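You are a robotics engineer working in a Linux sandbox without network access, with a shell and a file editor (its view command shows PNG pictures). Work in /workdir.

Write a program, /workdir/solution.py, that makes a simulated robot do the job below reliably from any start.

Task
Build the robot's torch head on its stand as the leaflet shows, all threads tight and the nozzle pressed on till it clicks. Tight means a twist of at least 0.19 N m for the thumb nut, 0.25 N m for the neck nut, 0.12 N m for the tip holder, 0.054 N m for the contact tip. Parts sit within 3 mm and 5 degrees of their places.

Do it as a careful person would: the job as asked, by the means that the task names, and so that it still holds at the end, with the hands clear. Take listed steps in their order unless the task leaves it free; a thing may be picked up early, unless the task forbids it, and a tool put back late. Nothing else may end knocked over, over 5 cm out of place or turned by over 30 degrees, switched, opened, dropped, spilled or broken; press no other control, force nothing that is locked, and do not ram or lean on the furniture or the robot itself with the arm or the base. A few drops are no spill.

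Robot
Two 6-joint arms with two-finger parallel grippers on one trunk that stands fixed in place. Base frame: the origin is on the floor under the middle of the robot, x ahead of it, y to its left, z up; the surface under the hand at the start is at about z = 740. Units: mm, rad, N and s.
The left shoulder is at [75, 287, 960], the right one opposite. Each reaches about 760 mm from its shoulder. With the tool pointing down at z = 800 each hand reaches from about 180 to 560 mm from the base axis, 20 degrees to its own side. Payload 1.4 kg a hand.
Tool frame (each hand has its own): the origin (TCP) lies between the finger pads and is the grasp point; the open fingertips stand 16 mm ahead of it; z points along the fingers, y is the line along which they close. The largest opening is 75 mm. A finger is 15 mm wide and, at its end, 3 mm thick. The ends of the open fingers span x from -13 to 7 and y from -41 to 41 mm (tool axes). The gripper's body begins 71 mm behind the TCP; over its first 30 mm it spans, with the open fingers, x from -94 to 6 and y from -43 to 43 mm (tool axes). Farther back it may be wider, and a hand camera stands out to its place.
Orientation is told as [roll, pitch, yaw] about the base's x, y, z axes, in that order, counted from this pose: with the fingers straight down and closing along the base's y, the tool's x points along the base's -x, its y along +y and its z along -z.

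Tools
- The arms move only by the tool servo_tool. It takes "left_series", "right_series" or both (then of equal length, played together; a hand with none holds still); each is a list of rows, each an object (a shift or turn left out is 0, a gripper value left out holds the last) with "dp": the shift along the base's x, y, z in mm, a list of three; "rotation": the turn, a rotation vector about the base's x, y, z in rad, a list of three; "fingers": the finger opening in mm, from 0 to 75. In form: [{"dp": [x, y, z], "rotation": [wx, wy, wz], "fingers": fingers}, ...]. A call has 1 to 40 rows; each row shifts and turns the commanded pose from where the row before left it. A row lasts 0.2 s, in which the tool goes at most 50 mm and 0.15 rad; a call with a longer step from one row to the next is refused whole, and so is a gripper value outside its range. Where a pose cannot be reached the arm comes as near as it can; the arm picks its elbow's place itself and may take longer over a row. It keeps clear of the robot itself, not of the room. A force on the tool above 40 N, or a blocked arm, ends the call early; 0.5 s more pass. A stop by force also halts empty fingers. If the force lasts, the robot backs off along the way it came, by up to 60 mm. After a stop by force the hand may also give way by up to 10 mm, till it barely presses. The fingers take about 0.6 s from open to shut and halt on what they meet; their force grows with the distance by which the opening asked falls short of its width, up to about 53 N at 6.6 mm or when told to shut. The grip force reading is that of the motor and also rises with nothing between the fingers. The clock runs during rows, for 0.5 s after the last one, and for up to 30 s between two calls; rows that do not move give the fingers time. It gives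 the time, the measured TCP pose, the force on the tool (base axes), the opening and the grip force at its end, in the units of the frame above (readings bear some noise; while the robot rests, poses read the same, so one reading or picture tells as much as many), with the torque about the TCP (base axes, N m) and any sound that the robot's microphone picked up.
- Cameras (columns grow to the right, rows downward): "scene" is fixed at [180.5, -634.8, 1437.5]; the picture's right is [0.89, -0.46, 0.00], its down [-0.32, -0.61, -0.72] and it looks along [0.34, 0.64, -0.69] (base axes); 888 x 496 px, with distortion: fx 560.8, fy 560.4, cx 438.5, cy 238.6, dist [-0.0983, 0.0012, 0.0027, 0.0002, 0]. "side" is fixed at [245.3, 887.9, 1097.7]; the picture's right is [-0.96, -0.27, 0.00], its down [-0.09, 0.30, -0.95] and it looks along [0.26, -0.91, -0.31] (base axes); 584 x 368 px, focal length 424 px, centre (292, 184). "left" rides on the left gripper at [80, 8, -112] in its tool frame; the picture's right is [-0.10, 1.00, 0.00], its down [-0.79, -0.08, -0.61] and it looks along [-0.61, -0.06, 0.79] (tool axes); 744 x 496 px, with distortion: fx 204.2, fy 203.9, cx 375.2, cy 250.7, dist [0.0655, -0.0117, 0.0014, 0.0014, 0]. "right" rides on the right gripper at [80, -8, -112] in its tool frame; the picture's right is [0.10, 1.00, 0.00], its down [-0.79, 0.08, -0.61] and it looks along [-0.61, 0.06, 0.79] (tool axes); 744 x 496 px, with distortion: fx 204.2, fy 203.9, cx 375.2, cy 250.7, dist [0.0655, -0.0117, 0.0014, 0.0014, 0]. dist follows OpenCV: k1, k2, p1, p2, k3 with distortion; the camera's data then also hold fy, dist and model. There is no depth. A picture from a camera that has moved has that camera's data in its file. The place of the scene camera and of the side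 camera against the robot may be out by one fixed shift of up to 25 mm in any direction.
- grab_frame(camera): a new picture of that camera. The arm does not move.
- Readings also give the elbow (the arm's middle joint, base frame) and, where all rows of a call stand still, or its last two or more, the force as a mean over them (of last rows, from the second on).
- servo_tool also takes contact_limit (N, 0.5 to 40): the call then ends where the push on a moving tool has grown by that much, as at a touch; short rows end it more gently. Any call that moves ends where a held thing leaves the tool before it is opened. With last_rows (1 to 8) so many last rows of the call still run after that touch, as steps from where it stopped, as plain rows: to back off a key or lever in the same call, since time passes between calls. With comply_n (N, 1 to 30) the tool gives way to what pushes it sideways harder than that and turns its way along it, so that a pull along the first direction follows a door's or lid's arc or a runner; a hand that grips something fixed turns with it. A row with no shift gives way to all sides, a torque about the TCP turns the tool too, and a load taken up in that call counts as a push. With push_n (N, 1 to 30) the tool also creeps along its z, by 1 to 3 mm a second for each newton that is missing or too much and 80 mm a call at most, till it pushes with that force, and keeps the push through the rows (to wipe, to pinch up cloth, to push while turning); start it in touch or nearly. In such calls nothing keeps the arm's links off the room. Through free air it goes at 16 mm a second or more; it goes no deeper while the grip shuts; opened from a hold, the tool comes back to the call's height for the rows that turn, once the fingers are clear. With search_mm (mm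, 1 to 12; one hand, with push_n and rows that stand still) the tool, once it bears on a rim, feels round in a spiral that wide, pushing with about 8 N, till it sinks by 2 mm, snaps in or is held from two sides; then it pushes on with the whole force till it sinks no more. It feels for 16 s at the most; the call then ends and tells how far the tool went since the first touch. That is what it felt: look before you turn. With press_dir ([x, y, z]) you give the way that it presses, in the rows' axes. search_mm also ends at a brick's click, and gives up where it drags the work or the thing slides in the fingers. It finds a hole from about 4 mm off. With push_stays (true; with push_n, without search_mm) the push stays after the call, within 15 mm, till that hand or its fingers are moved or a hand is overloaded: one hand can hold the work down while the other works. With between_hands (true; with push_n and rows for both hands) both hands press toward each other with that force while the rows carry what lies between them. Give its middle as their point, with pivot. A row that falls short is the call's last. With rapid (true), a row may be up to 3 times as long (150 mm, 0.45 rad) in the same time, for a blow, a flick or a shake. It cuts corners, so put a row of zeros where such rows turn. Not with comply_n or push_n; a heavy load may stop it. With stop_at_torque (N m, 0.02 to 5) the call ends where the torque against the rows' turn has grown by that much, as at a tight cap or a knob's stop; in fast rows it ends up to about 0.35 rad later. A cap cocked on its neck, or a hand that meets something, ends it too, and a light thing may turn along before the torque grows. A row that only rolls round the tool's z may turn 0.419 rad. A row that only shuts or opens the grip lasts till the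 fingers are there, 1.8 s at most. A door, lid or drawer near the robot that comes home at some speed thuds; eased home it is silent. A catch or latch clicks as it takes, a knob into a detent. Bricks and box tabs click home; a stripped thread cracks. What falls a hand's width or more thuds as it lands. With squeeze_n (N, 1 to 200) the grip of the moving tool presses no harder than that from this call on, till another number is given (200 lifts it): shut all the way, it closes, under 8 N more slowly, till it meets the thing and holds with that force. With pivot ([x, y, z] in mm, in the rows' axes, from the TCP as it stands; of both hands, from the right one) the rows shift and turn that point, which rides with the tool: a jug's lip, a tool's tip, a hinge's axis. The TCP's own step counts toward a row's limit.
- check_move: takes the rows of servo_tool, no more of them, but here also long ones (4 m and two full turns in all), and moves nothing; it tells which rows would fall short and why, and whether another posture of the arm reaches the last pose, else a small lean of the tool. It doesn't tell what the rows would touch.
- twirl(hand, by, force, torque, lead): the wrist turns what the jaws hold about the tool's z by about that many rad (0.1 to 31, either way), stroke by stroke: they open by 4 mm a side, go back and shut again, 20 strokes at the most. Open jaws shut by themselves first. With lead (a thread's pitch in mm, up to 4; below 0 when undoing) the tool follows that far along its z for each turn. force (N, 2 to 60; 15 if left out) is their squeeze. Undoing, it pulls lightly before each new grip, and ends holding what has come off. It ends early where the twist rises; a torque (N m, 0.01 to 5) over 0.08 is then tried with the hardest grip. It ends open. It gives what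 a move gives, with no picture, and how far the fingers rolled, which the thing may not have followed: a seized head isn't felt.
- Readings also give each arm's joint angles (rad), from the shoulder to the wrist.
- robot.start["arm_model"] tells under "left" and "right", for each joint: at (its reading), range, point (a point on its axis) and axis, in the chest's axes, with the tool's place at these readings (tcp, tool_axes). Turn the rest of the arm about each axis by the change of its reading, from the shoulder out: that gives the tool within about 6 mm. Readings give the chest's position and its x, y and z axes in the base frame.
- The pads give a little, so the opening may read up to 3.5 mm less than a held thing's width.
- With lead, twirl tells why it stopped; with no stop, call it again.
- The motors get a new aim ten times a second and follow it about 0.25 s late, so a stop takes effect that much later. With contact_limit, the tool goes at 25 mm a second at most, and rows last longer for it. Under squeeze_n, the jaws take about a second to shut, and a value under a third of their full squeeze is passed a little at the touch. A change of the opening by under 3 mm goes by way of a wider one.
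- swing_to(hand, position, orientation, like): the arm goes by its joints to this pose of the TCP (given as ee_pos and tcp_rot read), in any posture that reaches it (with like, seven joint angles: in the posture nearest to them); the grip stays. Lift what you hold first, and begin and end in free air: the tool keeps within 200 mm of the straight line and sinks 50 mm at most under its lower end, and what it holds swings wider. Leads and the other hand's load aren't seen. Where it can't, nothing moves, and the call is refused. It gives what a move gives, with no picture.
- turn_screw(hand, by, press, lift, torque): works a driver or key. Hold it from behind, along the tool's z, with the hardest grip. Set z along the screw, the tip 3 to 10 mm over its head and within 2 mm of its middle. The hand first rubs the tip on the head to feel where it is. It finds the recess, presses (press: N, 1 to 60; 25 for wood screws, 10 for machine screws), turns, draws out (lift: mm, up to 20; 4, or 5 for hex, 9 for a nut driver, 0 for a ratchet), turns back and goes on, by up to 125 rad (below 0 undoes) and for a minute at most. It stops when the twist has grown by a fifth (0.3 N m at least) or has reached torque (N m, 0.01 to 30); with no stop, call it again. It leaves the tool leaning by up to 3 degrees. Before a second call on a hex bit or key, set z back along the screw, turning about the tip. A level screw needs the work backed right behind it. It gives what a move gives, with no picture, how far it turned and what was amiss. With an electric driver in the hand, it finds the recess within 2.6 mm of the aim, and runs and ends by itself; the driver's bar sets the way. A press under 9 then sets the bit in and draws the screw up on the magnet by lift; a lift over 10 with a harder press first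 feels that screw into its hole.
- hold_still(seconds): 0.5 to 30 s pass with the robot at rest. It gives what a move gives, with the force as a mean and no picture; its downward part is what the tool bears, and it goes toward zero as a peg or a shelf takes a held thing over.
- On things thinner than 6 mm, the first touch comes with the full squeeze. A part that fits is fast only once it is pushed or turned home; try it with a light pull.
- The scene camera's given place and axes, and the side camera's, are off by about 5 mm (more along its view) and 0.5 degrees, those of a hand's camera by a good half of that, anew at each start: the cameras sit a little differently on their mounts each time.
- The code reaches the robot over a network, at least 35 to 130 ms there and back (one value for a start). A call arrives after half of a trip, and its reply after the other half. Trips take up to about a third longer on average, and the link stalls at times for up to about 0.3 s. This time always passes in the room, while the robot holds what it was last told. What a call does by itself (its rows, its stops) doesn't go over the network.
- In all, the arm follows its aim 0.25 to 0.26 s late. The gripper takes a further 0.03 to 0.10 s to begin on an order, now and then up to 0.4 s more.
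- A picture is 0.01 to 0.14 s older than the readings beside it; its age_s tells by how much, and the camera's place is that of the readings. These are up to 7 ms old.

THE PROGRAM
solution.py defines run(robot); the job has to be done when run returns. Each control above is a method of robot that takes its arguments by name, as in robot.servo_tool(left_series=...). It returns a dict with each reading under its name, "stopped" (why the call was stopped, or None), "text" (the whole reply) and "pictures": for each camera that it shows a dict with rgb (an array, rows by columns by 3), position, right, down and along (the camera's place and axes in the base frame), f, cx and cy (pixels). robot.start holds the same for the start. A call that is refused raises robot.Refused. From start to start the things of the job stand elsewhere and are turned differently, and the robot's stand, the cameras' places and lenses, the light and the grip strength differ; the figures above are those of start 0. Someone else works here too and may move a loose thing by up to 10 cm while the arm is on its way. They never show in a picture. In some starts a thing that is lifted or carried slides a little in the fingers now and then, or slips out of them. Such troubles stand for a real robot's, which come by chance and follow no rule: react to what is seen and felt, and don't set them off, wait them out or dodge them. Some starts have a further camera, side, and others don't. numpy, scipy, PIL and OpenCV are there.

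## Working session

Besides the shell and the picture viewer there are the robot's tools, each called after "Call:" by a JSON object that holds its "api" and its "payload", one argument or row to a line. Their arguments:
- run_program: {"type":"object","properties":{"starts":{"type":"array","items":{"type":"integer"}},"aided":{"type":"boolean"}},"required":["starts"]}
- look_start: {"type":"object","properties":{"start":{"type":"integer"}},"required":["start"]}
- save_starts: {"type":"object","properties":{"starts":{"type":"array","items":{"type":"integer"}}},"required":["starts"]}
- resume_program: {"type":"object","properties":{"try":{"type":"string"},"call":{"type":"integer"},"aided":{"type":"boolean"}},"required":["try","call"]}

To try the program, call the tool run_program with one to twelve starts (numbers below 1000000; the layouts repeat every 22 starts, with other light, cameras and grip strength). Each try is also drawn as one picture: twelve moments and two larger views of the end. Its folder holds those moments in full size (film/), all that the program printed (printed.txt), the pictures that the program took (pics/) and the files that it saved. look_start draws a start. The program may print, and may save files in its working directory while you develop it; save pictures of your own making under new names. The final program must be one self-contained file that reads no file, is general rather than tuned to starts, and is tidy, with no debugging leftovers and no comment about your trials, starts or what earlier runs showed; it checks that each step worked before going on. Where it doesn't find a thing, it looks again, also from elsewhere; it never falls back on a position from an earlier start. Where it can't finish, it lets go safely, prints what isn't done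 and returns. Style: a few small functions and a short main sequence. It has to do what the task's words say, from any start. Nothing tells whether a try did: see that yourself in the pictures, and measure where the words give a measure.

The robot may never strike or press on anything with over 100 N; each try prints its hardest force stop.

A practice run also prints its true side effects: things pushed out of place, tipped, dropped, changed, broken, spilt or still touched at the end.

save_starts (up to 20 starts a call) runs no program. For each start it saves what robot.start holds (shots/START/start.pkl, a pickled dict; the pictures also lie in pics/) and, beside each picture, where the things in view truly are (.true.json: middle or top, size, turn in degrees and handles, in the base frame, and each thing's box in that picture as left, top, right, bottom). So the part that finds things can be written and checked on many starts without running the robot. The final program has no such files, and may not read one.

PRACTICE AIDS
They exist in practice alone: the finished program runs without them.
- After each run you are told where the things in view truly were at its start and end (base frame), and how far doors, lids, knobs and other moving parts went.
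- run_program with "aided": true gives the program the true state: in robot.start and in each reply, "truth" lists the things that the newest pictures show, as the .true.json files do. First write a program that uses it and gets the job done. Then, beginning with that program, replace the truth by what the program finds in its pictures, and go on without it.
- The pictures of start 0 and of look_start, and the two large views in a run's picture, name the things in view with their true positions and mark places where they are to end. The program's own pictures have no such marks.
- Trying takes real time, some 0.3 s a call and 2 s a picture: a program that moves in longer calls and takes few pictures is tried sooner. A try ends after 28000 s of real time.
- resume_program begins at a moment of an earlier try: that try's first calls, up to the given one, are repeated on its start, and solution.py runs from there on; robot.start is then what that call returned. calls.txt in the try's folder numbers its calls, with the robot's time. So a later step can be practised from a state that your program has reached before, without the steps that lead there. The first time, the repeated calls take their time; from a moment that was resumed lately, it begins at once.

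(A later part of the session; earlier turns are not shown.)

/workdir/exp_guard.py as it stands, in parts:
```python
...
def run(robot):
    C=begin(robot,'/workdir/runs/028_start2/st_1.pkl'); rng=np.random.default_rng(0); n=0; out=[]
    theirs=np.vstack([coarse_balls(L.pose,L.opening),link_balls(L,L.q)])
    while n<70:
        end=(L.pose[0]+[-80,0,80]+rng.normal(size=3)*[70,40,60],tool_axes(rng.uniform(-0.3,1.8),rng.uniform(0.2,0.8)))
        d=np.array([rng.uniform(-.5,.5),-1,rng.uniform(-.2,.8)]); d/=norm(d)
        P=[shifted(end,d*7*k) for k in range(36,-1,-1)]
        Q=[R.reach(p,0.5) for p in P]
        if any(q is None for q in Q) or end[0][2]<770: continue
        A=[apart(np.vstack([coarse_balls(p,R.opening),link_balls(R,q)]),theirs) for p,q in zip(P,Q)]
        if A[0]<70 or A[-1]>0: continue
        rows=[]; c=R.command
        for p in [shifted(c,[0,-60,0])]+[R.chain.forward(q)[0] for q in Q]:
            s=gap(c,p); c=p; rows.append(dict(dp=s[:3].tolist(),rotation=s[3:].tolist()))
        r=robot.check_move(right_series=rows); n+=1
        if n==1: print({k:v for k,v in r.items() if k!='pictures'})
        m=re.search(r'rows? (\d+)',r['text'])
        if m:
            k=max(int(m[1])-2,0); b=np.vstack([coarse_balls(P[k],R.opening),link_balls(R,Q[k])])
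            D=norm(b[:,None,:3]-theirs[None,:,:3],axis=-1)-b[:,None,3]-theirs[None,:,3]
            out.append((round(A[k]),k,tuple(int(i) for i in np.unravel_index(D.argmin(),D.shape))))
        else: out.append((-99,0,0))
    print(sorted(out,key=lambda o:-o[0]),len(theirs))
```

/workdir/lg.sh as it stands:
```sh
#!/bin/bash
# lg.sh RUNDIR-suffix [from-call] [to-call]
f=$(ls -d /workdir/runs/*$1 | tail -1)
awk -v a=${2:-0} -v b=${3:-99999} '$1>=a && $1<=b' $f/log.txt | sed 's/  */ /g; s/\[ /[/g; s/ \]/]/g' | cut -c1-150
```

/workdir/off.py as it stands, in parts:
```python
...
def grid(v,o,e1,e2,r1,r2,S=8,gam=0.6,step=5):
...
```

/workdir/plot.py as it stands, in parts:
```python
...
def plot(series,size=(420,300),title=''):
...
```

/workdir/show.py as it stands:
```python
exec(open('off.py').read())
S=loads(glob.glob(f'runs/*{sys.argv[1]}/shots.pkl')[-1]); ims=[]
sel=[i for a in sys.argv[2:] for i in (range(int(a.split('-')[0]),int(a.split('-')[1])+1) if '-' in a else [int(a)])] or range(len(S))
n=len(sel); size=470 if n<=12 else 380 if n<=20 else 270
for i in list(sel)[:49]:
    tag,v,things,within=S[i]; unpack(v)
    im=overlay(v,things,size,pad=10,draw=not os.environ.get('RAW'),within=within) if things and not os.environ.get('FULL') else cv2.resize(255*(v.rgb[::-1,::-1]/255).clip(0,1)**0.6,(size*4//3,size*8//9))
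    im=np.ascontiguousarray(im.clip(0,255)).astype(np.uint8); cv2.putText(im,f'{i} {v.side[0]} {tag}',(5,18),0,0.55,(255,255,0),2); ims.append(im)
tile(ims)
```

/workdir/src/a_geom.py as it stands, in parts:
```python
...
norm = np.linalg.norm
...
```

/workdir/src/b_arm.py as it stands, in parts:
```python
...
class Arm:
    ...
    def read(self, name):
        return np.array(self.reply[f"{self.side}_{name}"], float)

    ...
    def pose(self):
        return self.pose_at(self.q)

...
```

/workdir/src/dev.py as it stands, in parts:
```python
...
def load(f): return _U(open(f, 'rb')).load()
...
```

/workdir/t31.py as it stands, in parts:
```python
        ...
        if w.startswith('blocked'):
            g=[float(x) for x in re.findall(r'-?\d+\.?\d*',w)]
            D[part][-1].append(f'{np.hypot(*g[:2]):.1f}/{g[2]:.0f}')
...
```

```bash
cd /workdir; f(){ ./lg.sh start$1 | awk -v p="PART $2" '/PART/{on=index($0,p)>0 && !seen; if(on) seen=1} on' | grep "sink\|gauged\|blocked\|plan" | sed 's/^ *[0-9]* [0-9]* //' | head -${3:-30} | cut -c1-100; }; f 71 insulator 42; echo; f 70 "gas diff" 40; echo; f 66 thumb 30
```

```text
plan insulator sleeve right 3.28 -0.08 0.85
gauged e [1.5 -5.1 41.1] [1.4 -0.2 -0.3] cmd [1.2 1. -0.7] F [0.4 0.6 1.8] 22.3
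sink 0.0 e [-0.1 -0.1 5.7] [0. 0.3 0.] cmd [2.5 0.4 2.4] F [-4. -3.7 0.8] 22.2
gauged e [-0.2 0.7 7.4] [0.3 0.1 -0.2] cmd [2.5 0.4 2.4] F [-4. -3.7 0.8] 22.2
sink 0.9 e [0.2 0.4 4.3] [0.3 -0.1 -0.] cmd [2.4 0.1 1.] F [0.2 1.3 1.] 22.2
sink 1.5 e [1.3 -0.1 2.9] [0.4 -0.3 0.] cmd [1.2 0.2 -0.2] F [-0.6 -0.4 2.2] 22.2
gauged e [0.6 1.2 3.1] [0.5 -0.5 -0.2] cmd [1.2 0.2 -0.2] F [-0.6 -0.4 2.2] 22.2
sink 0.0 e [1.4 0.9 0.2] [0.6 -0.7 0.] cmd [0. -0.4 -1.] F [1.5 0.7 2.5] 22.2
sink 1.2 e [1.9 1.5 -0.6] [0.8 -1.1 -0.] cmd [-1.4 -1.7 -4.3] F [1. 0.3 7.1] 22.2
sink 2.3 e [1.3 2.1 -1.4] [0.8 -1.1 0.] cmd [-2.3 -3.4 -8.6] F [-2.1 -3.1 7.3] 22.2
sink 3.5 e [2. 1.4 -2.3] [1.1 -1.5 0.] cmd [-3.9 -4.3 -12.7] F [-6.3 -6.1 10.4] 22.2
sink 4.7 e [1.8 1.4 -3.1] [1.2 -1.5 0.] cmd [-4.4 -4.7 -15.2] F [-4.6 -3.8 14.8] 22.2
sink 6.4 e [1.8 1.4 -3.4] [1.2 -1.6 -0.] cmd [-4.4 -4.7 -16.9] F [-4.1 -5. 16.] 22.2
sink 7.7 e [2.6 0.9 -4.1] [1.3 -1.6 -0.] cmd [-5.2 -4.2 -18.2] F [-5.4 -6.7 17.8] 22.2
blocked e [2.5 1.9 12.7] [0.5 -0.7 -0.1] cmd [-5.2 -4.2 -18.2] F [-5.4 -6.7 17.8] 22.2
sink 0.8 e [0.6 -0.1 5.6] [-0. -0.2 0.] cmd [-1.6 2.3 3.1] F [4.1 3.9 0.6] 22.2
gauged e [1.6 -2.1 1.1] [1.3 -0.9 0.] cmd [-1.6 2.3 3.1] F [4.1 3.9 0.6] 22.2
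gauged e [1.6 -2.1 1.] [1.2 -0.9 -0.] cmd [-1.6 2.3 3.1] F [4.1 3.9 0.6] 22.2
sink 1.5 e [0.1 -0.4 0.5] [1.1 -1. -0.] cmd [-1.3 2.3 2.] F [1. 1.2 0.4] 22.2
sink 3.0 e [-0.4 0.4 -0.] [1.2 -1. 0.] cmd [-0.9 1.9 0.8] F [0.4 0.6 0.6] 22.2
sink 5.1 e [1.1 0.6 0.1] [1.5 -1.3 -0.] cmd [-1.9 1.5 -1.3] F [1.8 1.5 1.7] 22.2
sink 6.2 e [2.1 2.2 -0.8] [1.8 -1.8 -0.] cmd [-3.4 -0.5 -3.9] F [2.1 1.6 5.9] 22.2
sink 7.6 e [1.8 2.1 -1.4] [2.2 -2.1 0.] cmd [-4.7 -2. -9.2] F [-1.1 -0.2 8.6] 22.2
sink 8.3 e [1.3 2.4 -2.6] [2. -2.1 0.] cmd [-5.6 -4.1 -13.4] F [-2. -3.2 11.5] 22.2
blocked e [3.1 2.7 12.9] [1.5 -1.8 0.3] cmd [-5.6 -4.1 -13.4] F [-2. -3.2 11.5] 22.2
sink 0.0 e [1.1 -0.2 7.] [-0. 0. 0.] cmd [-0.2 -0.1 -1.6] F [-2.7 -2.9 -0.4] 22.2
sink 0.3 e [1.2 -0.6 3.3] [-0. -0.1 -0.] cmd [-1.1 0.5 -2.8] F [0.8 -0.4 2.5] 22.2
gauged e [-0.4 -0.8 1.7] [0. -0.3 -0.1] cmd [-1.1 0.5 -2.8] F [0.8 -0.4 2.5] 22.2
gauged e [-0.4 -0.7 1.3] [-0.1 -0.3 -0.2] cmd [-1.1 0.5 -2.8] F [0.8 -0.4 2.5] 22.2
sink 1.0 e [0.2 -0.1 0.3] [-0. -0.4 0.] cmd [-1.3 0.5 -2.8] F [-1. -0.2 3.1] 22.2
sink 2.6 e [1.5 1.6 -0.1] [0.6 -1. -0.] cmd [-2.5 -0.9 -4.6] F [2.6 0.6 4.1] 22.2
sink 3.7 e [2.4 2.5 -1.] [0.9 -1.3 0.] cmd [-4.4 -3. -8.6] F [-4. -4.4 4.8] 22.2
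sink 4.5 e [2.2 2.4 -2.2] [1.4 -1.7 0.] cmd [-6. -4.7 -13.7] F [-1.3 -2.6 11.3] 22.2
sink 5.6 e [1.9 2.7 -3.] [1.5 -1.7 -0.] cmd [-7.4 -6.9 -18.9] F [-7.2 -7.7 11.1] 22.2
sink 7.2 e [2.4 1.9 -3.5] [1.5 -1.7 0.] cmd [-8.1 -6.6 -21.] F [-4.1 -4.9 16.] 22.2
sink 8.4 e [2.7 1.7 -4.2] [1.7 -1.7 0.] cmd [-8.3 -6.3 -22.3] F [-4.3 -5.7 19.] 22.2
blocked e [3.2 1.3 11.9] [2. -1.8 -0.5] cmd [-8.3 -6.3 -22.3] F [-4.3 -5.7 19.] 22.2
sink 2.9 e [0.1 0.7 9.1] [0. -0.1 0.] cmd [0.8 1.2 -1.4] F [0. -0.3 1.2] 22.2
sink 2.4 e [0.9 0.5 4.5] [0.1 -0.2 0.] cmd [-0.1 0.8 -1.6] F [-0.4 0.2 3.] 22.2
gauged e [0.5 0.5 2.1] [0. 0.1 -0.1] cmd [-0.1 0.8 -1.6] F [-0.4 0.2 3.] 22.2
gauged e [0.5 0.9 2.1] [-0.4 0.3 -0.1] cmd [-0.1 0.8 -1.6] F [-0.4 0.2 3.] 22.2
sink 1.3 e [2.5 1.9 1.4] [0.2 -0.3 -0.] cmd [-2.1 -0.7 -4.3] F [0.9 -0.4 7.1] 22.2

plan gas diffuser left 1.87 -0.41 0.65
gauged e [-3. -1.1 25.6] [0.4 0.5 -0.4] cmd [3.3 -2.4 5.3] F [4. -2.5 0.6] 18.6
sink 4.6 e [-1.1 0.8 8.7] [0.1 0.2 -0.] cmd [4. -2.4 3.9] F [-1.3 1.4 -1.4] 18.6
sink 7.5 e [0.6 -0.2 9.7] [-0. -0.1 0.] cmd [3.3 -2. 2.9] F [-3.3 3.3 -1.9] 18.6
gauged e [-0.4 -1.2 9.3] [-0.2 0.2 -0.2] cmd [3.3 -2. 2.9] F [-3.3 3.3 -1.9] 18.6
sink 1.5 e [0.6 -1.1 6.7] [-0.4 -0. 0.] cmd [2.7 -1.2 0.7] F [1.9 -1.9 1.1] 18.6
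sink 0.0 e [0.6 -0.8 0.6] [-0.5 -0.1 -0.] cmd [2.2 -0.6 1.2] F [2.6 -2.9 3.] 18.6
gauged e [0.6 -1.7 0.6] [-0.5 -0. -0.2] cmd [2.2 -0.6 1.2] F [2.6 -2.9 3.] 18.6
sink 0.9 e [1.1 -1.4 -0.5] [-0.6 -0.3 -0.] cmd [1.3 0.4 -1.8] F [1.5 -2.7 7.4] 18.6
sink 2.2 e [1. -1.5 -1.1] [-0.9 -0.3 0.] cmd [0.6 1.6 -5.6] F [-3.7 1. 7.2] 18.6
sink 3.4 e [1.1 -1.6 -2.] [-1.2 -0.4 -0.] cmd [-0.3 2.8 -9.] F [-2.6 0.8 12.5] 18.6
sink 4.5 e [1. -1.7 -2.9] [-1.1 -0.5 -0.] cmd [-1.1 4.2 -12.5] F [-4.3 1.5 13.6] 18.6
sink 6.0 e [1.2 -1.8 -3.4] [-1.4 -0.8 0.] cmd [-1.9 4.2 -15.] F [-4.5 3.7 16.6] 18.6
sink 7.1 e [0.9 -2.1 -4.2] [-1.5 -0.9 -0.] cmd [-2.4 4.5 -17.3] F [-6.5 5.1 21.] 18.6
blocked e [1.1 -2.5 11.6] [2.1 3.5 -0.] cmd [-2.4 4.5 -17.3] F [-6.5 5.1 21.] 18.6
sink 4.7 e [0.6 -0. 9.] [-0.2 0.1 -0.] cmd [2.7 -0.6 3.] F [2.7 -3.1 1.5] 18.6
sink 3.4 e [-0.9 -0. 5.7] [-0.1 0.2 -0.] cmd [3.7 -0.5 3.6] F [3.2 -2.4 0.9] 18.6
gauged e [-3.3 3.5 1.5] [-0.5 0.7 0.2] cmd [3.7 -0.5 3.6] F [3.2 -2.4 0.9] 18.6
gauged e [-3. 3.4 1.2] [-0.5 0.7 0.1] cmd [3.7 -0.5 3.6] F [3.2 -2.4 0.9] 18.6
sink 7.1 e [-0.3 0.4 6.3] [-1. 0.1 -0.] cmd [3.6 -0.5 2.5] F [-2. 2.7 -0.5] 18.6
sink 9.0 e [0.2 0.8 6.2] [-1.1 -0. -0.] cmd [3.3 -1.3 1.3] F [-0.3 0.4 0.2] 18.6
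blocked e [3.2 -0.5 19.2] [-3.3 -3.4 0.2] cmd [3.3 -1.3 1.3] F [-0.3 0.4 0.2] 18.6
sink 2.7 e [0.2 0.1 9.9] [0.1 0.1 -0.] cmd [2.3 -1.4 -0.8] F [-0.6 0.8 1.8] 18.6
sink 2.7 e [0.2 0.1 5.9] [0.1 0.1 0.] cmd [2.2 -1.4 -1.] F [0.8 0. 1.3] 18.6
gauged e [1.2 1.4 6.2] [0.1 -0.1 0.] cmd [2.2 -1.4 -1.] F [0.8 0. 1.3] 18.6
sink 0.0 e [0.4 0.9 1.7] [0.2 -0. 0.] cmd [2.1 -1.9 -0.5] F [0.6 -0.4 2.4] 18.6
gauged e [0.5 1. 1.5] [0. -0.2 -0.] cmd [2.1 -1.9 -0.5] F [0.6 -0.4 2.4] 18.6
sink 0.0 e [-0. 0.8 -2.1] [-0.1 -0.2 -0.] cmd [2.3 -2.6 1.4] F [1.6 -2.7 2.] 18.6
sink 1.3 e [-0.1 -0.1 -2.8] [-0.1 -0.3 -0.] cmd [2.4 -2.4 0.9] F [-2.1 3.5 -0.5] 18.6
sink 1.1 e [-0.3 -0.6 -5.] [-0.1 -0.3 -0.] cmd [2.7 -1.9 1.1] F [1.8 -1. 2.7] 18.6
sink 3.4 e [0.8 -1.2 -6.7] [-0.3 -0.7 0.] cmd [1.7 -1.3 -1.3] F [0.5 -0.3 6.3] 18.6
sink 6.4 e [1.2 -1.6 -7.7] [-0.7 -1.2 0.] cmd [0.9 -0.1 -6.2] F [-1.7 1. 8.8] 18.6
sink 7.5 e [2.3 -1.5 -8.6] [-0.9 -1.3 -0.] cmd [-1.1 1. -9.9] F [-3.4 1.8 12.8] 18.6
sink 8.5 e [2. -1.6 -9.6] [-1.3 -1.8 0.] cmd [-2.5 2.2 -14.4] F [-3.3 3.1 15.3] 18.6
blocked e [2.5 -3.9 12.6] [-0.9 -2.1 -0.2] cmd [-2.5 2.2 -14.4] F [-3.3 3.1 15.3] 18.6
sink 1.9 e [-0.6 0.2 8.9] [0.1 0.2 0.] cmd [1.8 -2.5 -0.5] F [0.3 -0.4 1.6] 18.6
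sink 1.6 e [-0.5 0.3 4.6] [0.1 0.2 0.] cmd [2.2 -2.7 0.6] F [-2.4 1.5 0.2] 18.6
gauged e [-2. 1.1 2.] [-0. 0.5 -0.1] cmd [2.2 -2.7 0.6] F [-2.4 1.5 0.2] 18.6
gauged e [-1.7 0.8 1.7] [-0.1 0.5 -0.2] cmd [2.2 -2.7 0.6] F [-2.4 1.5 0.2] 18.6
sink 1.0 e [-0.1 0.3 0.7] [-0.4 0.2 -0.] cmd [2.1 -2.9 1.9] F [1.4 -1.7 1.1] 18.6

plan thumb nut left 1.85 0.98 0.65
gauged e [0.2 3.1 31.3] [-0.7 0.6 0.2] cmd [0.3 -1.8 -1.2] F [-1.2 0. 1.5] 22.8
sink 0.4 e [-0.2 0.7 7.2] [-0.3 0.7 -0.] cmd [2.1 -1.2 -0.3] F [-3.2 3.5 0.8] 22.8
sink 2.3 e [0.4 -0.7 5.1] [-0.4 0.4 0.] cmd [1.7 -0.4 -1.7] F [0. 0.4 1.5] 22.8
gauged e [1.3 0.8 6.8] [-0.5 0.4 0.] cmd [1.7 -0.4 -1.7] F [0. 0.4 1.5] 22.8
sink 0.0 e [1. 0.5 2.3] [-0.5 0.4 0.] cmd [1. -0.8 -1.7] F [1. 0.5 1.7] 22.8
gauged e [0.9 0.2 2.4] [-0.5 0.3 -0.] cmd [1. -0.8 -1.7] F [1. 0.5 1.7] 22.8
sink 0.7 e [1.2 -0.4 1.] [-0.6 0.1 0.] cmd [0. -0.4 -2.8] F [1.2 0.3 6.9] 22.8
sink 2.0 e [1.7 -1.4 0.4] [-0.8 -0.5 0.] cmd [-1.4 0.8 -4.9] F [0.5 1.4 9.8] 22.8
sink 3.5 e [2.5 -1.8 -0.1] [-0.9 -0.8 0.] cmd [-3.5 2.3 -7.8] F [-6.5 4.1 9.1] 22.8
sink 4.9 e [2.6 -1.4 -0.8] [-1.1 -1.2 -0.] cmd [-5.4 3.3 -11.1] F [-3.6 2.8 15.5] 22.8
sink 6.6 e [6.6 -2.9 -1.] [-1.6 -1.8 0.] cmd [-9.3 5.7 -13.] F [-6.8 3.7 14.9] 22.8
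sink 8.3 e [7.1 -2.4 -1.3] [-1.6 -1.8 -0.] cmd [-9.8 6.3 -15.2] F [-7.3 4.1 18.2] 22.8
blocked e [7. -4.5 10.1] [-1.8 -2. -0.2] cmd [-9.8 6.3 -15.2] F [-7.3 4.1 18.2] 22.8
sink 1.3 e [0.2 0.1 8.2] [-0.3 0.5 -0.] cmd [1.9 -0. -1.1] F [-1. 0.5 1.] 22.8
sink 1.6 e [0.5 -0.2 4.5] [-0.2 0.4 0.] cmd [1.5 0.2 -1.5] F [-0.3 -0.5 1.3] 22.8
gauged e [-0.5 0.7 1.8] [0. 1. -0.] cmd [1.5 0.2 -1.5] F [-0.3 -0.5 1.3] 22.8
gauged e [0.1 1.3 1.5] [0.5 0.9 0.1] cmd [1.5 0.2 -1.5] F [-0.3 -0.5 1.3] 22.8
sink 0.6 e [0.1 0.9 0.1] [0.5 0.6 0.] cmd [1.5 -0.4 -1.7] F [0.4 -0.1 1.8] 22.8
sink 1.8 e [0.8 0.3 -0.8] [0.4 0.4 0.] cmd [0.7 -0.5 -2.5] F [-1.7 1.7 2.3] 22.8
sink 3.3 e [1.9 -0.4 -1.3] [0.3 0.1 -0.] cmd [-0.9 -0.1 -4.3] F [-0.1 1.5 4.9] 22.8
sink 4.7 e [3. -1.5 -1.9] [0. -0.4 -0.] cmd [-3.4 1.2 -6.7] F [-2.1 2.3 10.7] 22.8
sink 5.9 e [3.2 -1.5 -2.6] [-0.3 -0.8 -0.] cmd [-5.9 2.3 -10.1] F [-4.4 2.7 16.5] 22.8
sink 7.8 e [6.4 -3.8 -2.7] [-0.8 -1.6 0.] cmd [-9.4 5.6 -12.4] F [-6.6 4.8 13.3] 22.8
blocked e [7.3 -3.4 9.9] [-1. -1.6 -0.] cmd [-9.4 5.6 -12.4] F [-6.6 4.8 13.3] 22.8
sink 0.0 e [-0.4 0.3 7.6] [-0. 0.4 -0.] cmd [1.1 -0.8 -1.6] F [0.5 0.2 0.9] 22.8
sink 1.1 e [0.3 0.3 4.7] [-0. 0.4 -0.] cmd [0.8 -1. -2.4] F [0.4 0. 0.3] 22.8
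gauged e [-0.3 0.5 2.7] [0.3 0.7 -0.] cmd [0.8 -1. -2.4] F [0.4 0. 0.3] 22.8
gauged e [-0.3 0.6 2.5] [0.4 0.8 -0.1] cmd [0.8 -1. -2.4] F [0.4 0. 0.3] 22.8
sink 0.0 e [-1. 0.2 -1.5] [0.4 0.7 0.] cmd [1.8 -1.1 0.] F [1.4 0.2 1.3] 22.8
```

```bash
cd /workdir; cat > t32.py <<'E'
import glob,re,numpy as np,collections,sys
num=lambda w:[float(x) for x in re.findall(r'-?\d+\.?\d*',w)]
SY={0:-50,1:150}
exec(open('off.py').read())
R=[]
for f in sorted(sum((glob.glob(f'runs/{a}_start*/log.txt') for a in sys.argv[1:]),[])):
    st=load(f.replace('log.txt','st_1.pkl'))['cell'].stand.pose[0]
    seq=[]
    for l in open(f):
        w=l.split(None,2)[2].strip() if len(l.split())>2 else ''
        if w.startswith('PART'): part=w[5:]; first=True
        if w.startswith('plan'): side=1 if ' left' in w else -1
        if w.startswith('gauged'): seq=[num(w)[:3]]
        if w.startswith('sink') and seq: seq.append(num(w)[1:4])
        if w.startswith('blocked'):
            g=num(w); d=st[:2]-[60,300*side]; d/=norm(d); s=np.array(seq)
            ok=g[2]<2.5 and np.hypot(*g[:2])<3
            passed=s[-1,2]<-5.5 or ok
            k=max(0,np.argmax(s[:,2]<1.2)); e=s[k,:2]
            R.append((part,f.split('start')[1][:3],passed,e@d,side*(d[0]*e[1]-d[1]*e[0]),s[k,2],first)); first=False
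import matplotlib; matplotlib.use('Agg'); import matplotlib.pyplot as P
names=list(dict.fromkeys(r[0] for r in R)); fig,ax=P.subplots(3,4,figsize=(14,10))
for a,n in zip(ax.ravel(),names):
    for r in R:
        if r[0]==n: a.plot(r[3],r[4],'go' if r[2] else 'rx')
    a.set_title(n); a.set_xlim(-3,3); a.set_ylim(-3,3); a.grid()
P.tight_layout(); P.savefig('v/a.png',dpi=80)
for ok in (1,0):
    v=np.array([r[3:5] for r in R if r[2]==ok]); print(ok,len(v),v.mean(0),v.std(0))
E
python3 t32.py 044
```

```text
Traceback (most recent call last):
  File "/workdir/t32.py", line 21, in <module>
    import matplotlib; matplotlib.use('Agg'); import matplotlib.pyplot as P
    ^^^^^^^^^^^^^^^^^
ModuleNotFoundError: No module named 'matplotlib'
```

View /workdir/v/a.png

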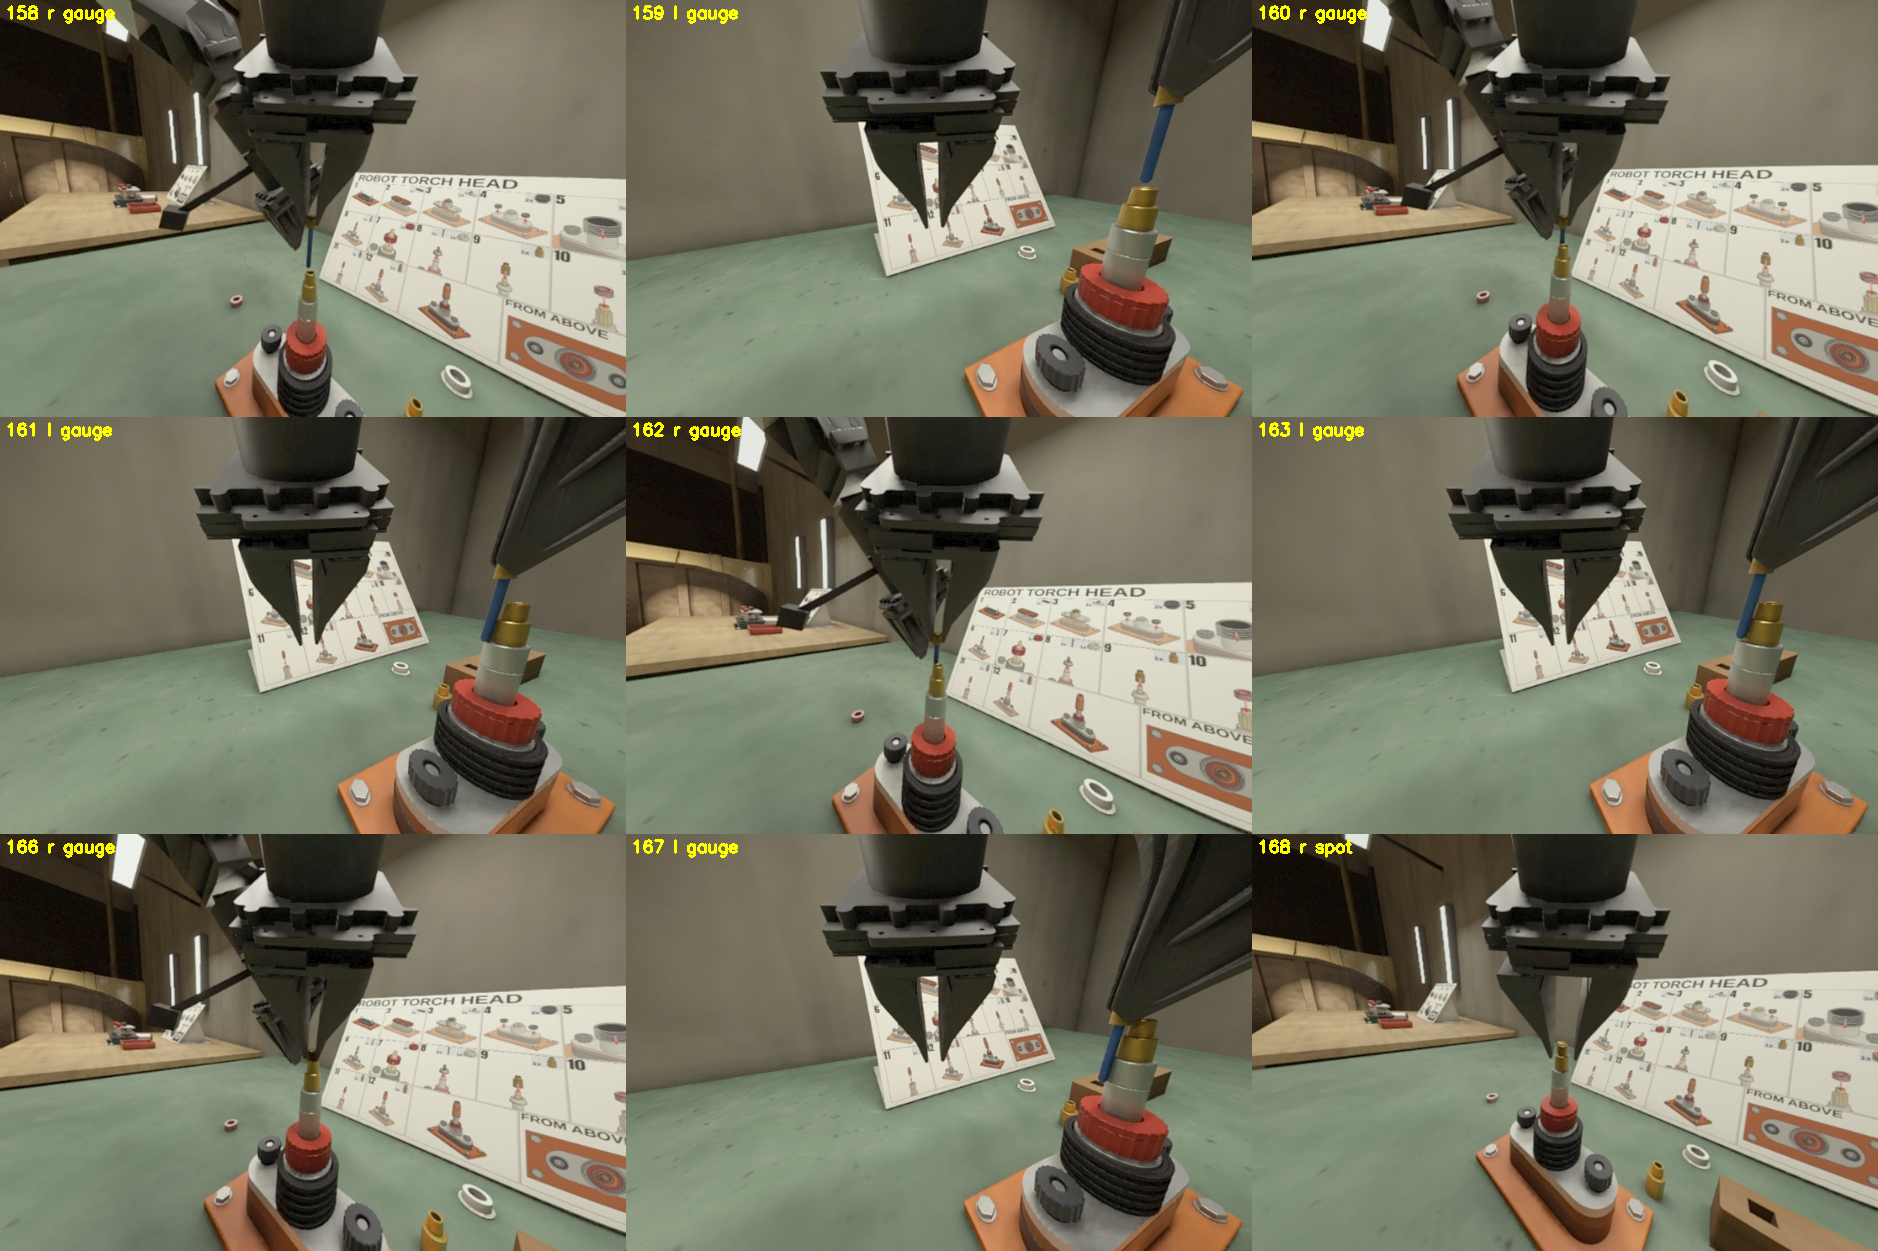

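```bash
cd /workdir; python3 - <<'E'
s=open('t32.py').read()
s=s[:s.index('import matplotlib')]+'''
for n in dict.fromkeys(r[0] for r in R):
    print(n[:10],' '.join(f"{r[3]:.1f},{r[4]:.1f}" for r in sorted(R,key=lambda r:r[3]) if r[0]==n and r[2]),' FAIL ',' '.join(f"{r[3]:.1f},{r[4]:.1f}" for r in sorted(R,key=lambda r:r[3]) if r[0]==n and not r[2]))
for ok in (1,0):
    v=np.array([r[3:5] for r in R if r[2]==ok]); print(ok,len(v),v.mean(0),v.std(0))
'''
open('t32.py','w').write(s)
E
python3 t32.py 044
```

```text
insulating -0.5,-0.5 -0.4,0.1 -0.2,-0.6 -0.1,-0.0 0.2,-0.7 0.4,0.1 0.5,-0.3 0.8,-0.9 1.7,-0.3  FAIL  
torch body -1.0,0.4 -1.0,-0.1 -0.7,-0.1 -0.5,-0.0 -0.4,0.3 -0.4,0.9 -0.3,-0.6 0.2,-0.2  FAIL  2.6,-0.8
thumb nut -1.0,-0.7 -0.9,-0.4 -0.9,0.0 -0.8,-0.2 -0.6,-0.3 -0.6,-0.0 -0.4,0.4 -0.3,0.1 -0.3,0.1 -0.3,-0.6 -0.3,-0.0 -0.3,0.2 -0.2,-0.0 0.1,0.4 0.5,-0.1 0.5,-0.3  FAIL  -0.4,0.8 1.2,0.4
rubber boo -1.6,-0.4 -1.0,0.9 -0.5,-0.3 -0.4,-0.4 0.0,0.4 0.1,0.4 0.1,0.8 0.3,-0.6 0.5,-0.6 0.9,-0.2  FAIL  
torch neck -0.9,-0.3 -0.4,0.0 -0.4,-0.0 -0.1,0.0 -0.1,-0.2 0.6,-0.8  FAIL  -7.9,1.1 0.9,-0.3
neck nut -1.4,-0.8 -0.6,0.1 -0.2,-0.4 -0.2,-0.6 -0.0,0.1 0.0,-0.4 0.2,1.0 0.5,0.5 0.6,-1.0  FAIL  0.1,-0.9 0.8,0.1 1.0,-0.3
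wire liner -0.3,0.8 -0.1,0.4 0.3,0.2 0.4,0.0 0.4,-0.0 0.6,-0.5 1.5,-0.2 9.4,-0.2  FAIL  
insulator  -1.1,-0.7 -0.5,-0.7 -0.2,-0.1 0.1,-0.6 0.1,-0.5 2.4,-0.0 2.8,0.1  FAIL  -0.2,2.6 0.0,0.0 0.1,0.2 1.6,0.2 2.9,-0.7 3.0,1.1 3.5,-0.1
tip holder -1.2,-0.9 -1.0,-0.0 -1.0,-0.3 -0.8,-0.8 -0.7,-1.7 -0.1,0.6 0.1,0.7 0.9,0.6 0.9,0.4  FAIL  
gas diffus -0.5,0.6 -0.3,0.5 -0.3,0.2 -0.0,-0.7 0.1,0.0 0.3,0.5 0.5,0.1  FAIL  -4.5,0.8 -0.7,1.3 0.8,0.1 1.5,-1.0
contact ti -0.8,0.4 -0.8,1.4 -0.3,-0.1 -0.1,-1.0 0.1,-0.4 1.7,-0.1  FAIL  2.1,0.5
gas nozzle -0.7,0.8 -0.6,0.1 -0.3,0.1 -0.2,-0.0 0.3,-0.2 0.3,0.3 0.4,0.1 0.4,-0.1  FAIL  
1 103 [ 0.01 -0.07] [1.17 0.51]
0 20 [0.42 0.26] [2.55 0.85]
```

```bash
cd /workdir; cat > t33.py <<'E'
import glob,re,numpy as np,collections,sys
num=lambda w:[float(x) for x in re.findall(r'-?\d+\.?\d*',w)]
for f in sorted(glob.glob(f'runs/{sys.argv[1]}_start*/log.txt')):
    out=[]; first=False
    for l in open(f):
        w=l.split(None,2)[2].strip() if len(l.split())>2 else ''
        if w.startswith('PART'): part=w[5:].split()[-1][:4]
        if w.startswith('watcher'): first=True; wt='' if 'None' not in w else '(nowatch)'
        if ' gauge ' in w:
            g=num(w)[1:8]; d=np.linalg.norm(g[1:4]); a=np.linalg.norm(g[4:7])
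            if first or d>3 or a>3 or g[0]<0.5: out.append(f"{part if first else '+'}{wt if first else ''} {d:.1f}/{a:.0f}"+(f"s{g[0]}" if g[0]<0.55 else ''))
            first=False
    print(f.split('start')[1][:3],', '.join(out))
E
python3 t33.py 044; ./lg.sh start73 50 60; ./lg.sh start68 936 962 | grep -v sink | cut -c1-130; ./lg.sh start70 300 306;  ./lg.sh start73 196 201
```

```text
66/ plat 0.3/0, body 0.6/1, nut 1.2/0, nut 0.7/0, boot 1.9/1, neck 0.5/0, nut 0.6/1, line 0.8/0, slee 1.0/1, hold 0.6/0, diff 0.5/1, tip 2.1/0, nozz 0.8/0
67/ plat 0.3/0, body 1.6/1, nut 1.4/0, nut 0.5/1, boot 0.8/0, + 6.2/4, + 6.1/0
68/ plat 0.9/0, body 0.1/1, nut 0.8/1, nut 0.6/1s0.54, boot 2.9/1, neck 1.8/1, + 3.6/2s0.54, nut 3.4/0, line 0.4/0, slee 0.9/0, hold 0.1/0, diff 1.1/1, tip 1.2/0, nozz 1.1/0
69/ plat 0.3/0, body 0.7/0, nut 0.7/0, nut 5.7/0, boot 0.5/0, neck 0.4/0, nut 0.3/1, line 0.5/0, slee 0.9/0, hold 3.1/1, diff 0.5/1, tip 1.0/1, nozz 0.9/1
70/ plat 0.3/0, + 1.8/6, body 0.6/1, nut 0.7/1, nut 0.9/1, boot 2.3/1, neck 1.7/1, nut 0.4/1, line 2.0/0, slee 1.3/1, hold 2.0/1, diff 2.6/0, + 3.6/6, + 3.0/4, tip 0.7/0, nozz 0.7/0
71/ plat 0.4/0, body 0.6/0, nut 1.2/1, nut 0.5/1s0.54, boot 1.7/1, neck 1.2/1, nut 0.6/1, line 1.5/0, slee 0.7/1, + 3.9/1, + 4.3/1, + 1.5/5, hold 0.2/2, diff 1.3/0, tip 8.2/0s0.49
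72/ plat 0.7/0, body 0.1/0, nut 2.6/2, nut 0.8/1, boot 9.8/1, neck 2.4/0, nut 1.7/1, + 0.9/5, line 0.7/0, slee 1.9/1, hold 1.4/1, diff 0.5/0, tip 1.3/0, + 3.5/5, nozz 0.9/0, + 3.4/1
73/ plat 0.1/0, body 0.3/0, nut 2.3/0, + 4.0/1, nut 1.0/0, boot 0.9/0, + 6.9/18
 52 187 #20 spot 0.71 [-0.12 -0.11 0.] [0. 0. 0.1] [(0.82,)]
 54 189 #21 spot 0.69 [-0.03 0.08 0.] [0. 0. -0.] [(0.8,)]
 55 189 at grasp [0.08 -0.02 0.47]
 56 190 opening 45.7 51.0
 57 191 #22 spot 0.67 [0.16 0.41 0.] [0. 0. 0.1] [(0.83,)]
 59 195 !! stopped in row 16 (left hand): the held thing left the tool; the commanded pose is now the ['heard: thud']
 59 195 TROUBLE the insulating plate has left the fingers
 938 1951 #219 measure 0.67 [0. 0. 0.09] [0. 0. 0.] [(0.84, [0.2, 0.2, 0.1], 0.51)]
 943 1971 !! stopped in row 21 (left hand): the held thing left the tool; the commanded pose is now the 
 943 1971 stroke 2.6 0.0 43.4 0.0 [4.1 -0.4 2.] 2.39
 946 1977 #220 measure 0.68 [0. 0. 0.16] [0. 0. 0.] [(0.84, [0.4, 0.3, 0.3], 0.5)]
 951 1983 !! stopped in row 3 (left hand): the torque grew by the amount asked; the commanded pose is n 
 951 1983 stroke 1.0 15.9 26.6 -0.16 [-4. 2.6 0.7] 0.08
 954 1987 #221 measure 0.69 [0. 0. 0.2] [0. 0. 0.] [(0.84, [0.2, 0.2, 0.1], 0.51)]
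 959 1994 !! stopped in row 3 (left hand): the torque grew by the amount asked; the commanded pose is n 
 959 1994 stroke 1.0 16.2 28.3 -0.21 [-4.1 1.1 0.2] 0.13
 960 1995 !! ["left hand out of reach, approached as far as the arm can: row 1 (row 1: the arm can't take that pose from this"]
 962 1997 #222 measure 0.69 [0. 0. 0.31] [0. 0. 0.] [(0.84, [0.3, 0.5, -0.1], 0.51)]
 301 582 #75 measure 0.62 [0. 0. -0.27] [0. 0. 0.] [(0.82, [-0.1, -0.5, 0.3], 0.68)]
 303 584 #76 spot 0.61 [-0.25 -0.13 0.09] [0. 0. 0.] [(0.83,)]
 303 584 rests thumb nut [-0.25 -0.13 -0.18 0. 0. 2.41]
 303 584 state 3 calls 303 cpu 61 MB 249
 303 584 PART thumb nut
 303 585 plan thumb nut left 2.13 -0.05 0.65
 306 592 #77 spot 0.16 [2.98 2.92 0.] [0. 0. 0.] [(0.69,)]
 306 592 TROUBLE the thumb nut is not where it was
 198 420 #66 spot 0.62 [0.21 -0.09 0.74] [0. 0. 0.2] [(0.86,)]
 198 420 rests torch body [0.21 -0.09 1.04 0. 0. 0.]
 198 420 state 2 calls 198 cpu 65 MB 256
 198 420 PART thumb nut
 198 421 plan thumb nut left 1.87 0.28 0.55
 201 428 #67 spot 0.15 [3.15 -0.76 0.] [0. 0. 0.] [(0.62,)]
 201 428 TROUBLE the thumb nut is not where it was
```

```bash
cd /workdir; cat > t34.py <<'E'
import glob,re,numpy as np,collections,sys
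num=lambda w:[float(x) for x in re.findall(r'-?\d+\.?\d*',w)]
D=collections.defaultdict(list)
for f in sorted(glob.glob(f'runs/{sys.argv[1]}_start*/log.txt')):
    st=''
    for l in open(f):
        w=l.split(None,2)[2].strip() if len(l.split())>2 else ''
        if w.startswith('PART'): part=w[5:]
        if w.startswith('screw'): D[part].append([f.split('start')[1][:2]+f' w{num(w)[-1]:.1f}'])
        if w.startswith('!!'): st='S' if 'torque' in w else 'L' if 'left the' in w else 'F' if 'force' in w else ''
        if w.startswith('stroke'): g=num(w); D[part][-1].append(f'{st}{g[-1]:.1f}:{-g[3]*100:.0f}'); st=''
        if ' measure ' in w and D[part]: D[part][-1][-1]+=f'({num(w)[4]:.1f})'
for p,v in D.items():
    print(p)
    for x in v: print('  ',x[0],len(x)-1,' '.join(x[-7:]))
E
python3 t34.py 044
```

```text
thumb nut
   66 w3.2(7.8) 14 3.2:-6(2.9) 3.2:-6(2.3) 3.2:-5(1.6) 3.2:-3(1.0) S2.0:20(0.3) S0.3:37(0.2) S0.4:24(0.2)
   66 w2.6(8.7) 17 2.6:-4(3.0) 2.6:-10(2.4) 2.6:-7(1.7) 2.6:-8(1.1) S1.8:41(0.9) S0.1:22(0.9) S0.0:30(0.9)
   67 w3.7(7.6) 12 3.7:-7(3.3) 3.7:-2(2.6) 3.7:-5(1.8) 3.7:-8(1.1) S3.7:24(-0.0) S0.3:22(-0.4) S0.1:33(-0.4)
   67 w3.7(7.7) 13 3.7:-5(3.0) 3.7:-6(2.1) 3.7:-2(1.2) 3.7:-33(0.3) S0.1:17(0.0) S0.0:33(0.2) S0.2:30(0.1)
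   68 w3.7(7.5) 12 3.7:-2(3.2) 3.7:-6(2.5) 3.7:-9(1.8) 3.7:-4(1.0) S3.5:16(-0.1) S0.1:33(-0.5) S0.2:22(-0.8)
   68 w2.6(7.9) 17 2.6:-2(2.5) 2.6:-5(1.7) 2.6:-3(1.1) 2.6:-6(0.4) S1.1:23(-0.2) S0.2:26(-0.4) S0.3:21(-0.5)
   69 w3.7(7.6) 13 3.7:-5(2.6) 3.7:-9(1.8) 3.7:-6(1.1) 3.7:-28(0.3) S0.1:24(0.2) S0.4:19(0.2) S0.5:30(0.0)
   69 w3.7(8.1) 13 3.7:-5(3.4) 3.7:-5(2.7) 3.7:-6(1.7) 3.7:-17(0.8) S0.4:22(0.4) S0.1:17(0.5) S0.1:16(0.5)
   70 w3.4(8.4) 13 3.4:-5(3.2) 3.4:-7(2.4) 3.4:-4(1.7) 3.4:-8(1.0) S3.4:13(-0.0) S0.1:31(-0.3) S0.1:34(-0.3)
   70 w3.8(8.6) 13 3.8:-5(3.5) 3.8:-7(2.8) 3.8:-7(1.9) 3.8:-20(0.9) S0.3:29(0.7) S0.1:23(0.8) S0.1:17(0.8)
   71 w3.7(7.6) 13 3.7:-9(2.9) 3.7:-7(2.2) 3.7:-7(1.5) 3.7:-16(0.4) S0.3:25(-0.1) S0.2:21(-0.2) S0.2:28(-0.2)
   71 w3.2(7.9) 14 3.2:-7(3.2) 3.2:-6(2.6) 3.2:-6(1.9) 3.2:-2(1.2) S2.8:38(0.8) S0.2:23(0.6) S0.2:18(0.3)
   72 w3.7(7.7) 12 3.7:-3(3.6) 3.7:-8(2.8) 3.7:-5(2.1) 3.7:-6(1.4) S3.5:23(0.3) S0.1:29(-0.0) S0.1:23(-0.1)
   72 w3.2(8.2) 15 3.2:-8(3.4) 3.2:-5(2.7) 3.2:-4(2.0) 3.2:-14(1.0) S0.4:27(1.0) S0.4:25(0.8) S0.1:29(0.7)
   73 w3.7(8.2) 13 3.7:-3(3.5) 3.7:-6(2.9) 3.7:-8(2.1) 3.7:-14(1.0) S0.5:27(0.5) S0.2:26(0.4) S0.3:26(0.3)
   73 w3.7(8.1) 13 3.7:-7(3.5) 3.7:-2(2.9) 3.7:-7(2.0) 3.6:-21(0.9) S0.2:31(0.5) S0.5:39(0.4) S0.0:30(0.4)
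rubber boot
neck nut
   66 w2.8(4.7) 9 2.8:-9(2.3) 2.8:-8(1.7) 2.8:-5(1.1) 2.8:-7(0.3) S1.8:44(-0.3) S0.1:45(-0.1) S0.4:20(0.1)
   68 w3.2(4.6) 8 3.2:-4(3.0) 3.2:-1(2.2) 3.2:-6(1.5) 3.2:-4(0.6) S2.2:43(-0.3) S0.1:11(-0.4) S0.1:9(-0.5)
   69 w2.8(5.0) 9 2.8:-8(3.0) 2.8:-9(2.4) 2.8:-6(1.8) 2.8:-11(1.3) S1.7:36(0.6) S0.3:11(0.6) S0.3:7(0.6)
   70 w3.2(5.0) 8 3.2:-5(3.6) 3.2:-6(3.0) 3.2:-6(2.2) 3.2:-7(1.5) S2.0:28(1.0) S0.0:24(0.9) S0.0:27(0.9)
   71 w3.4(4.7) 8 3.4:-7(3.1) 3.4:-4(2.3) 3.4:-5(1.5) 3.4:-5(0.8) S0.9:27(0.2) S0.3:39(0.3) S0.4:42(0.4)
   72 w3.6(4.9) 8 3.6:-7(3.6) 3.6:-6(2.4) 3.5:-8(1.4) 3.5:-24(0.2) S0.3:24(0.1) S0.1:49(-0.1) S0.2:16(-0.1)
tip holder
   66 w2.6(3.9) 12 2.6:-1(1.5) 2.6:-7(1.1) 2.6:-7(0.8) 2.6:-2(0.3) S2.0:22(-0.1) S0.1:32(-0.2) S0.2:19(-0.2)
   68 w2.6(4.1) 16 2.6:-9(0.3) S0.4:24(0.2) 1.0:-21(0.1) L2.4:-0(0.2) S0.1:16(0.2) S0.1:21(0.3) S0.1:23(0.2)
   69 w2.6(3.5) 17 S0.2:14(-0.5) 0.9:-21(-0.4) S0.5:14(-0.4) S0.1:23(-0.4) 0.9:-22(-0.4) S0.0:17(-0.6) 1.0:-21(-0.4)
   70 w2.6(4.4) 12 2.6:-9(1.7) 2.6:-6(1.5) 2.6:-4(1.2) 2.6:-5(0.9) S1.4:24(0.6) S0.1:19(0.6) S0.1:20(0.5)
   71 w2.6(1.7) 16 2.6:-9(-1.6) S1.5:21(-1.6) S0.3:22(-1.7) 0.9:-18(-2.1) S0.1:20(-2.1) S0.3:28(-1.9) S0.3:17(-1.9)
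   72 w2.8(3.8) 17 S0.2:24(0.1) 1.0:-20(-0.1) 2.8:-26(-0.1) S0.3:19(0.3) 0.9:-26(0.1) S0.2:18(-0.0) S0.3:22(-0.1)
contact tip
   66 w2.4(3.9) 14 2.4:-3(1.1) 2.4:-3(0.4) S0.7:12(0.3) 1.0:-5(0.0) S0.9:14(-0.1) S0.1:13(-0.1) S0.4:16(-0.1)
   68 w2.4(4.2) 20 S0.2:11(-0.4) 1.0:-3(-0.5) S0.0:17(-0.4) S0.8:14(-0.4) 1.0:-10(-0.5) S0.0:12(-0.6) S0.4:19(-0.5)
   69 w2.4(3.9) 15 2.4:-5(0.6) 2.4:-8(0.2) S0.2:13(-0.1) 1.0:-9(-0.2) S0.8:12(-0.3) S0.1:12(-0.2) S0.1:13(-0.2)
   70 w2.4(4.3) 13 2.4:-6(1.9) 2.4:-3(1.4) 2.4:-4(1.3) 1.0:-3(1.1) S1.3:13(0.7) S0.3:15(0.6) S0.3:14(0.6)
   71 w2.5(-14.6) 1 71 w2.5(-14.6) S1.7:7(-14.7)
   72 w2.6(4.5) 14 2.6:-3(1.4) 2.6:-5(1.0) S1.0:15(0.9) 1.0:-15(0.2) S0.1:11(0.3) S0.1:12(0.2) S0.1:14(0.0)
gas nozzle
```

```bash
cd /workdir; FULL=1 python3 show.py start69 200 201 223 245 246; ls runs/044_start69/film | head -20; grep -n "stopped in row [134] (right hand): the force" runs/044_start69/log.txt | cut -c1-260
```

```text
00_0s.png
01_57s.png
02_124s.png
03_282s.png
04_446s.png
05_686s.png
06_1008s.png
07_1240s.png
08_1534s.png
09_1988s.png
10_2455s.png
11_2982s.png
484:  916  2087 !! stopped in row 1 (right hand): the force on the tool passed its limit at 40 N (the reading 
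496:  975  2193 !! stopped in row 1 (right hand): the force on the tool passed its limit at 40 N (the reading 
506: 1027  2303 !! stopped in row 4 (right hand): the force on the tool passed its limit at 40 N (the reading 
508: 1032  2308 !! stopped in row 3 (right hand): the force on the tool passed its limit at 47 N (the reading 
509: 1033  2309 !! stopped in row 3 (right hand): the force on the tool passed its limit at 51 N (the reading 
```

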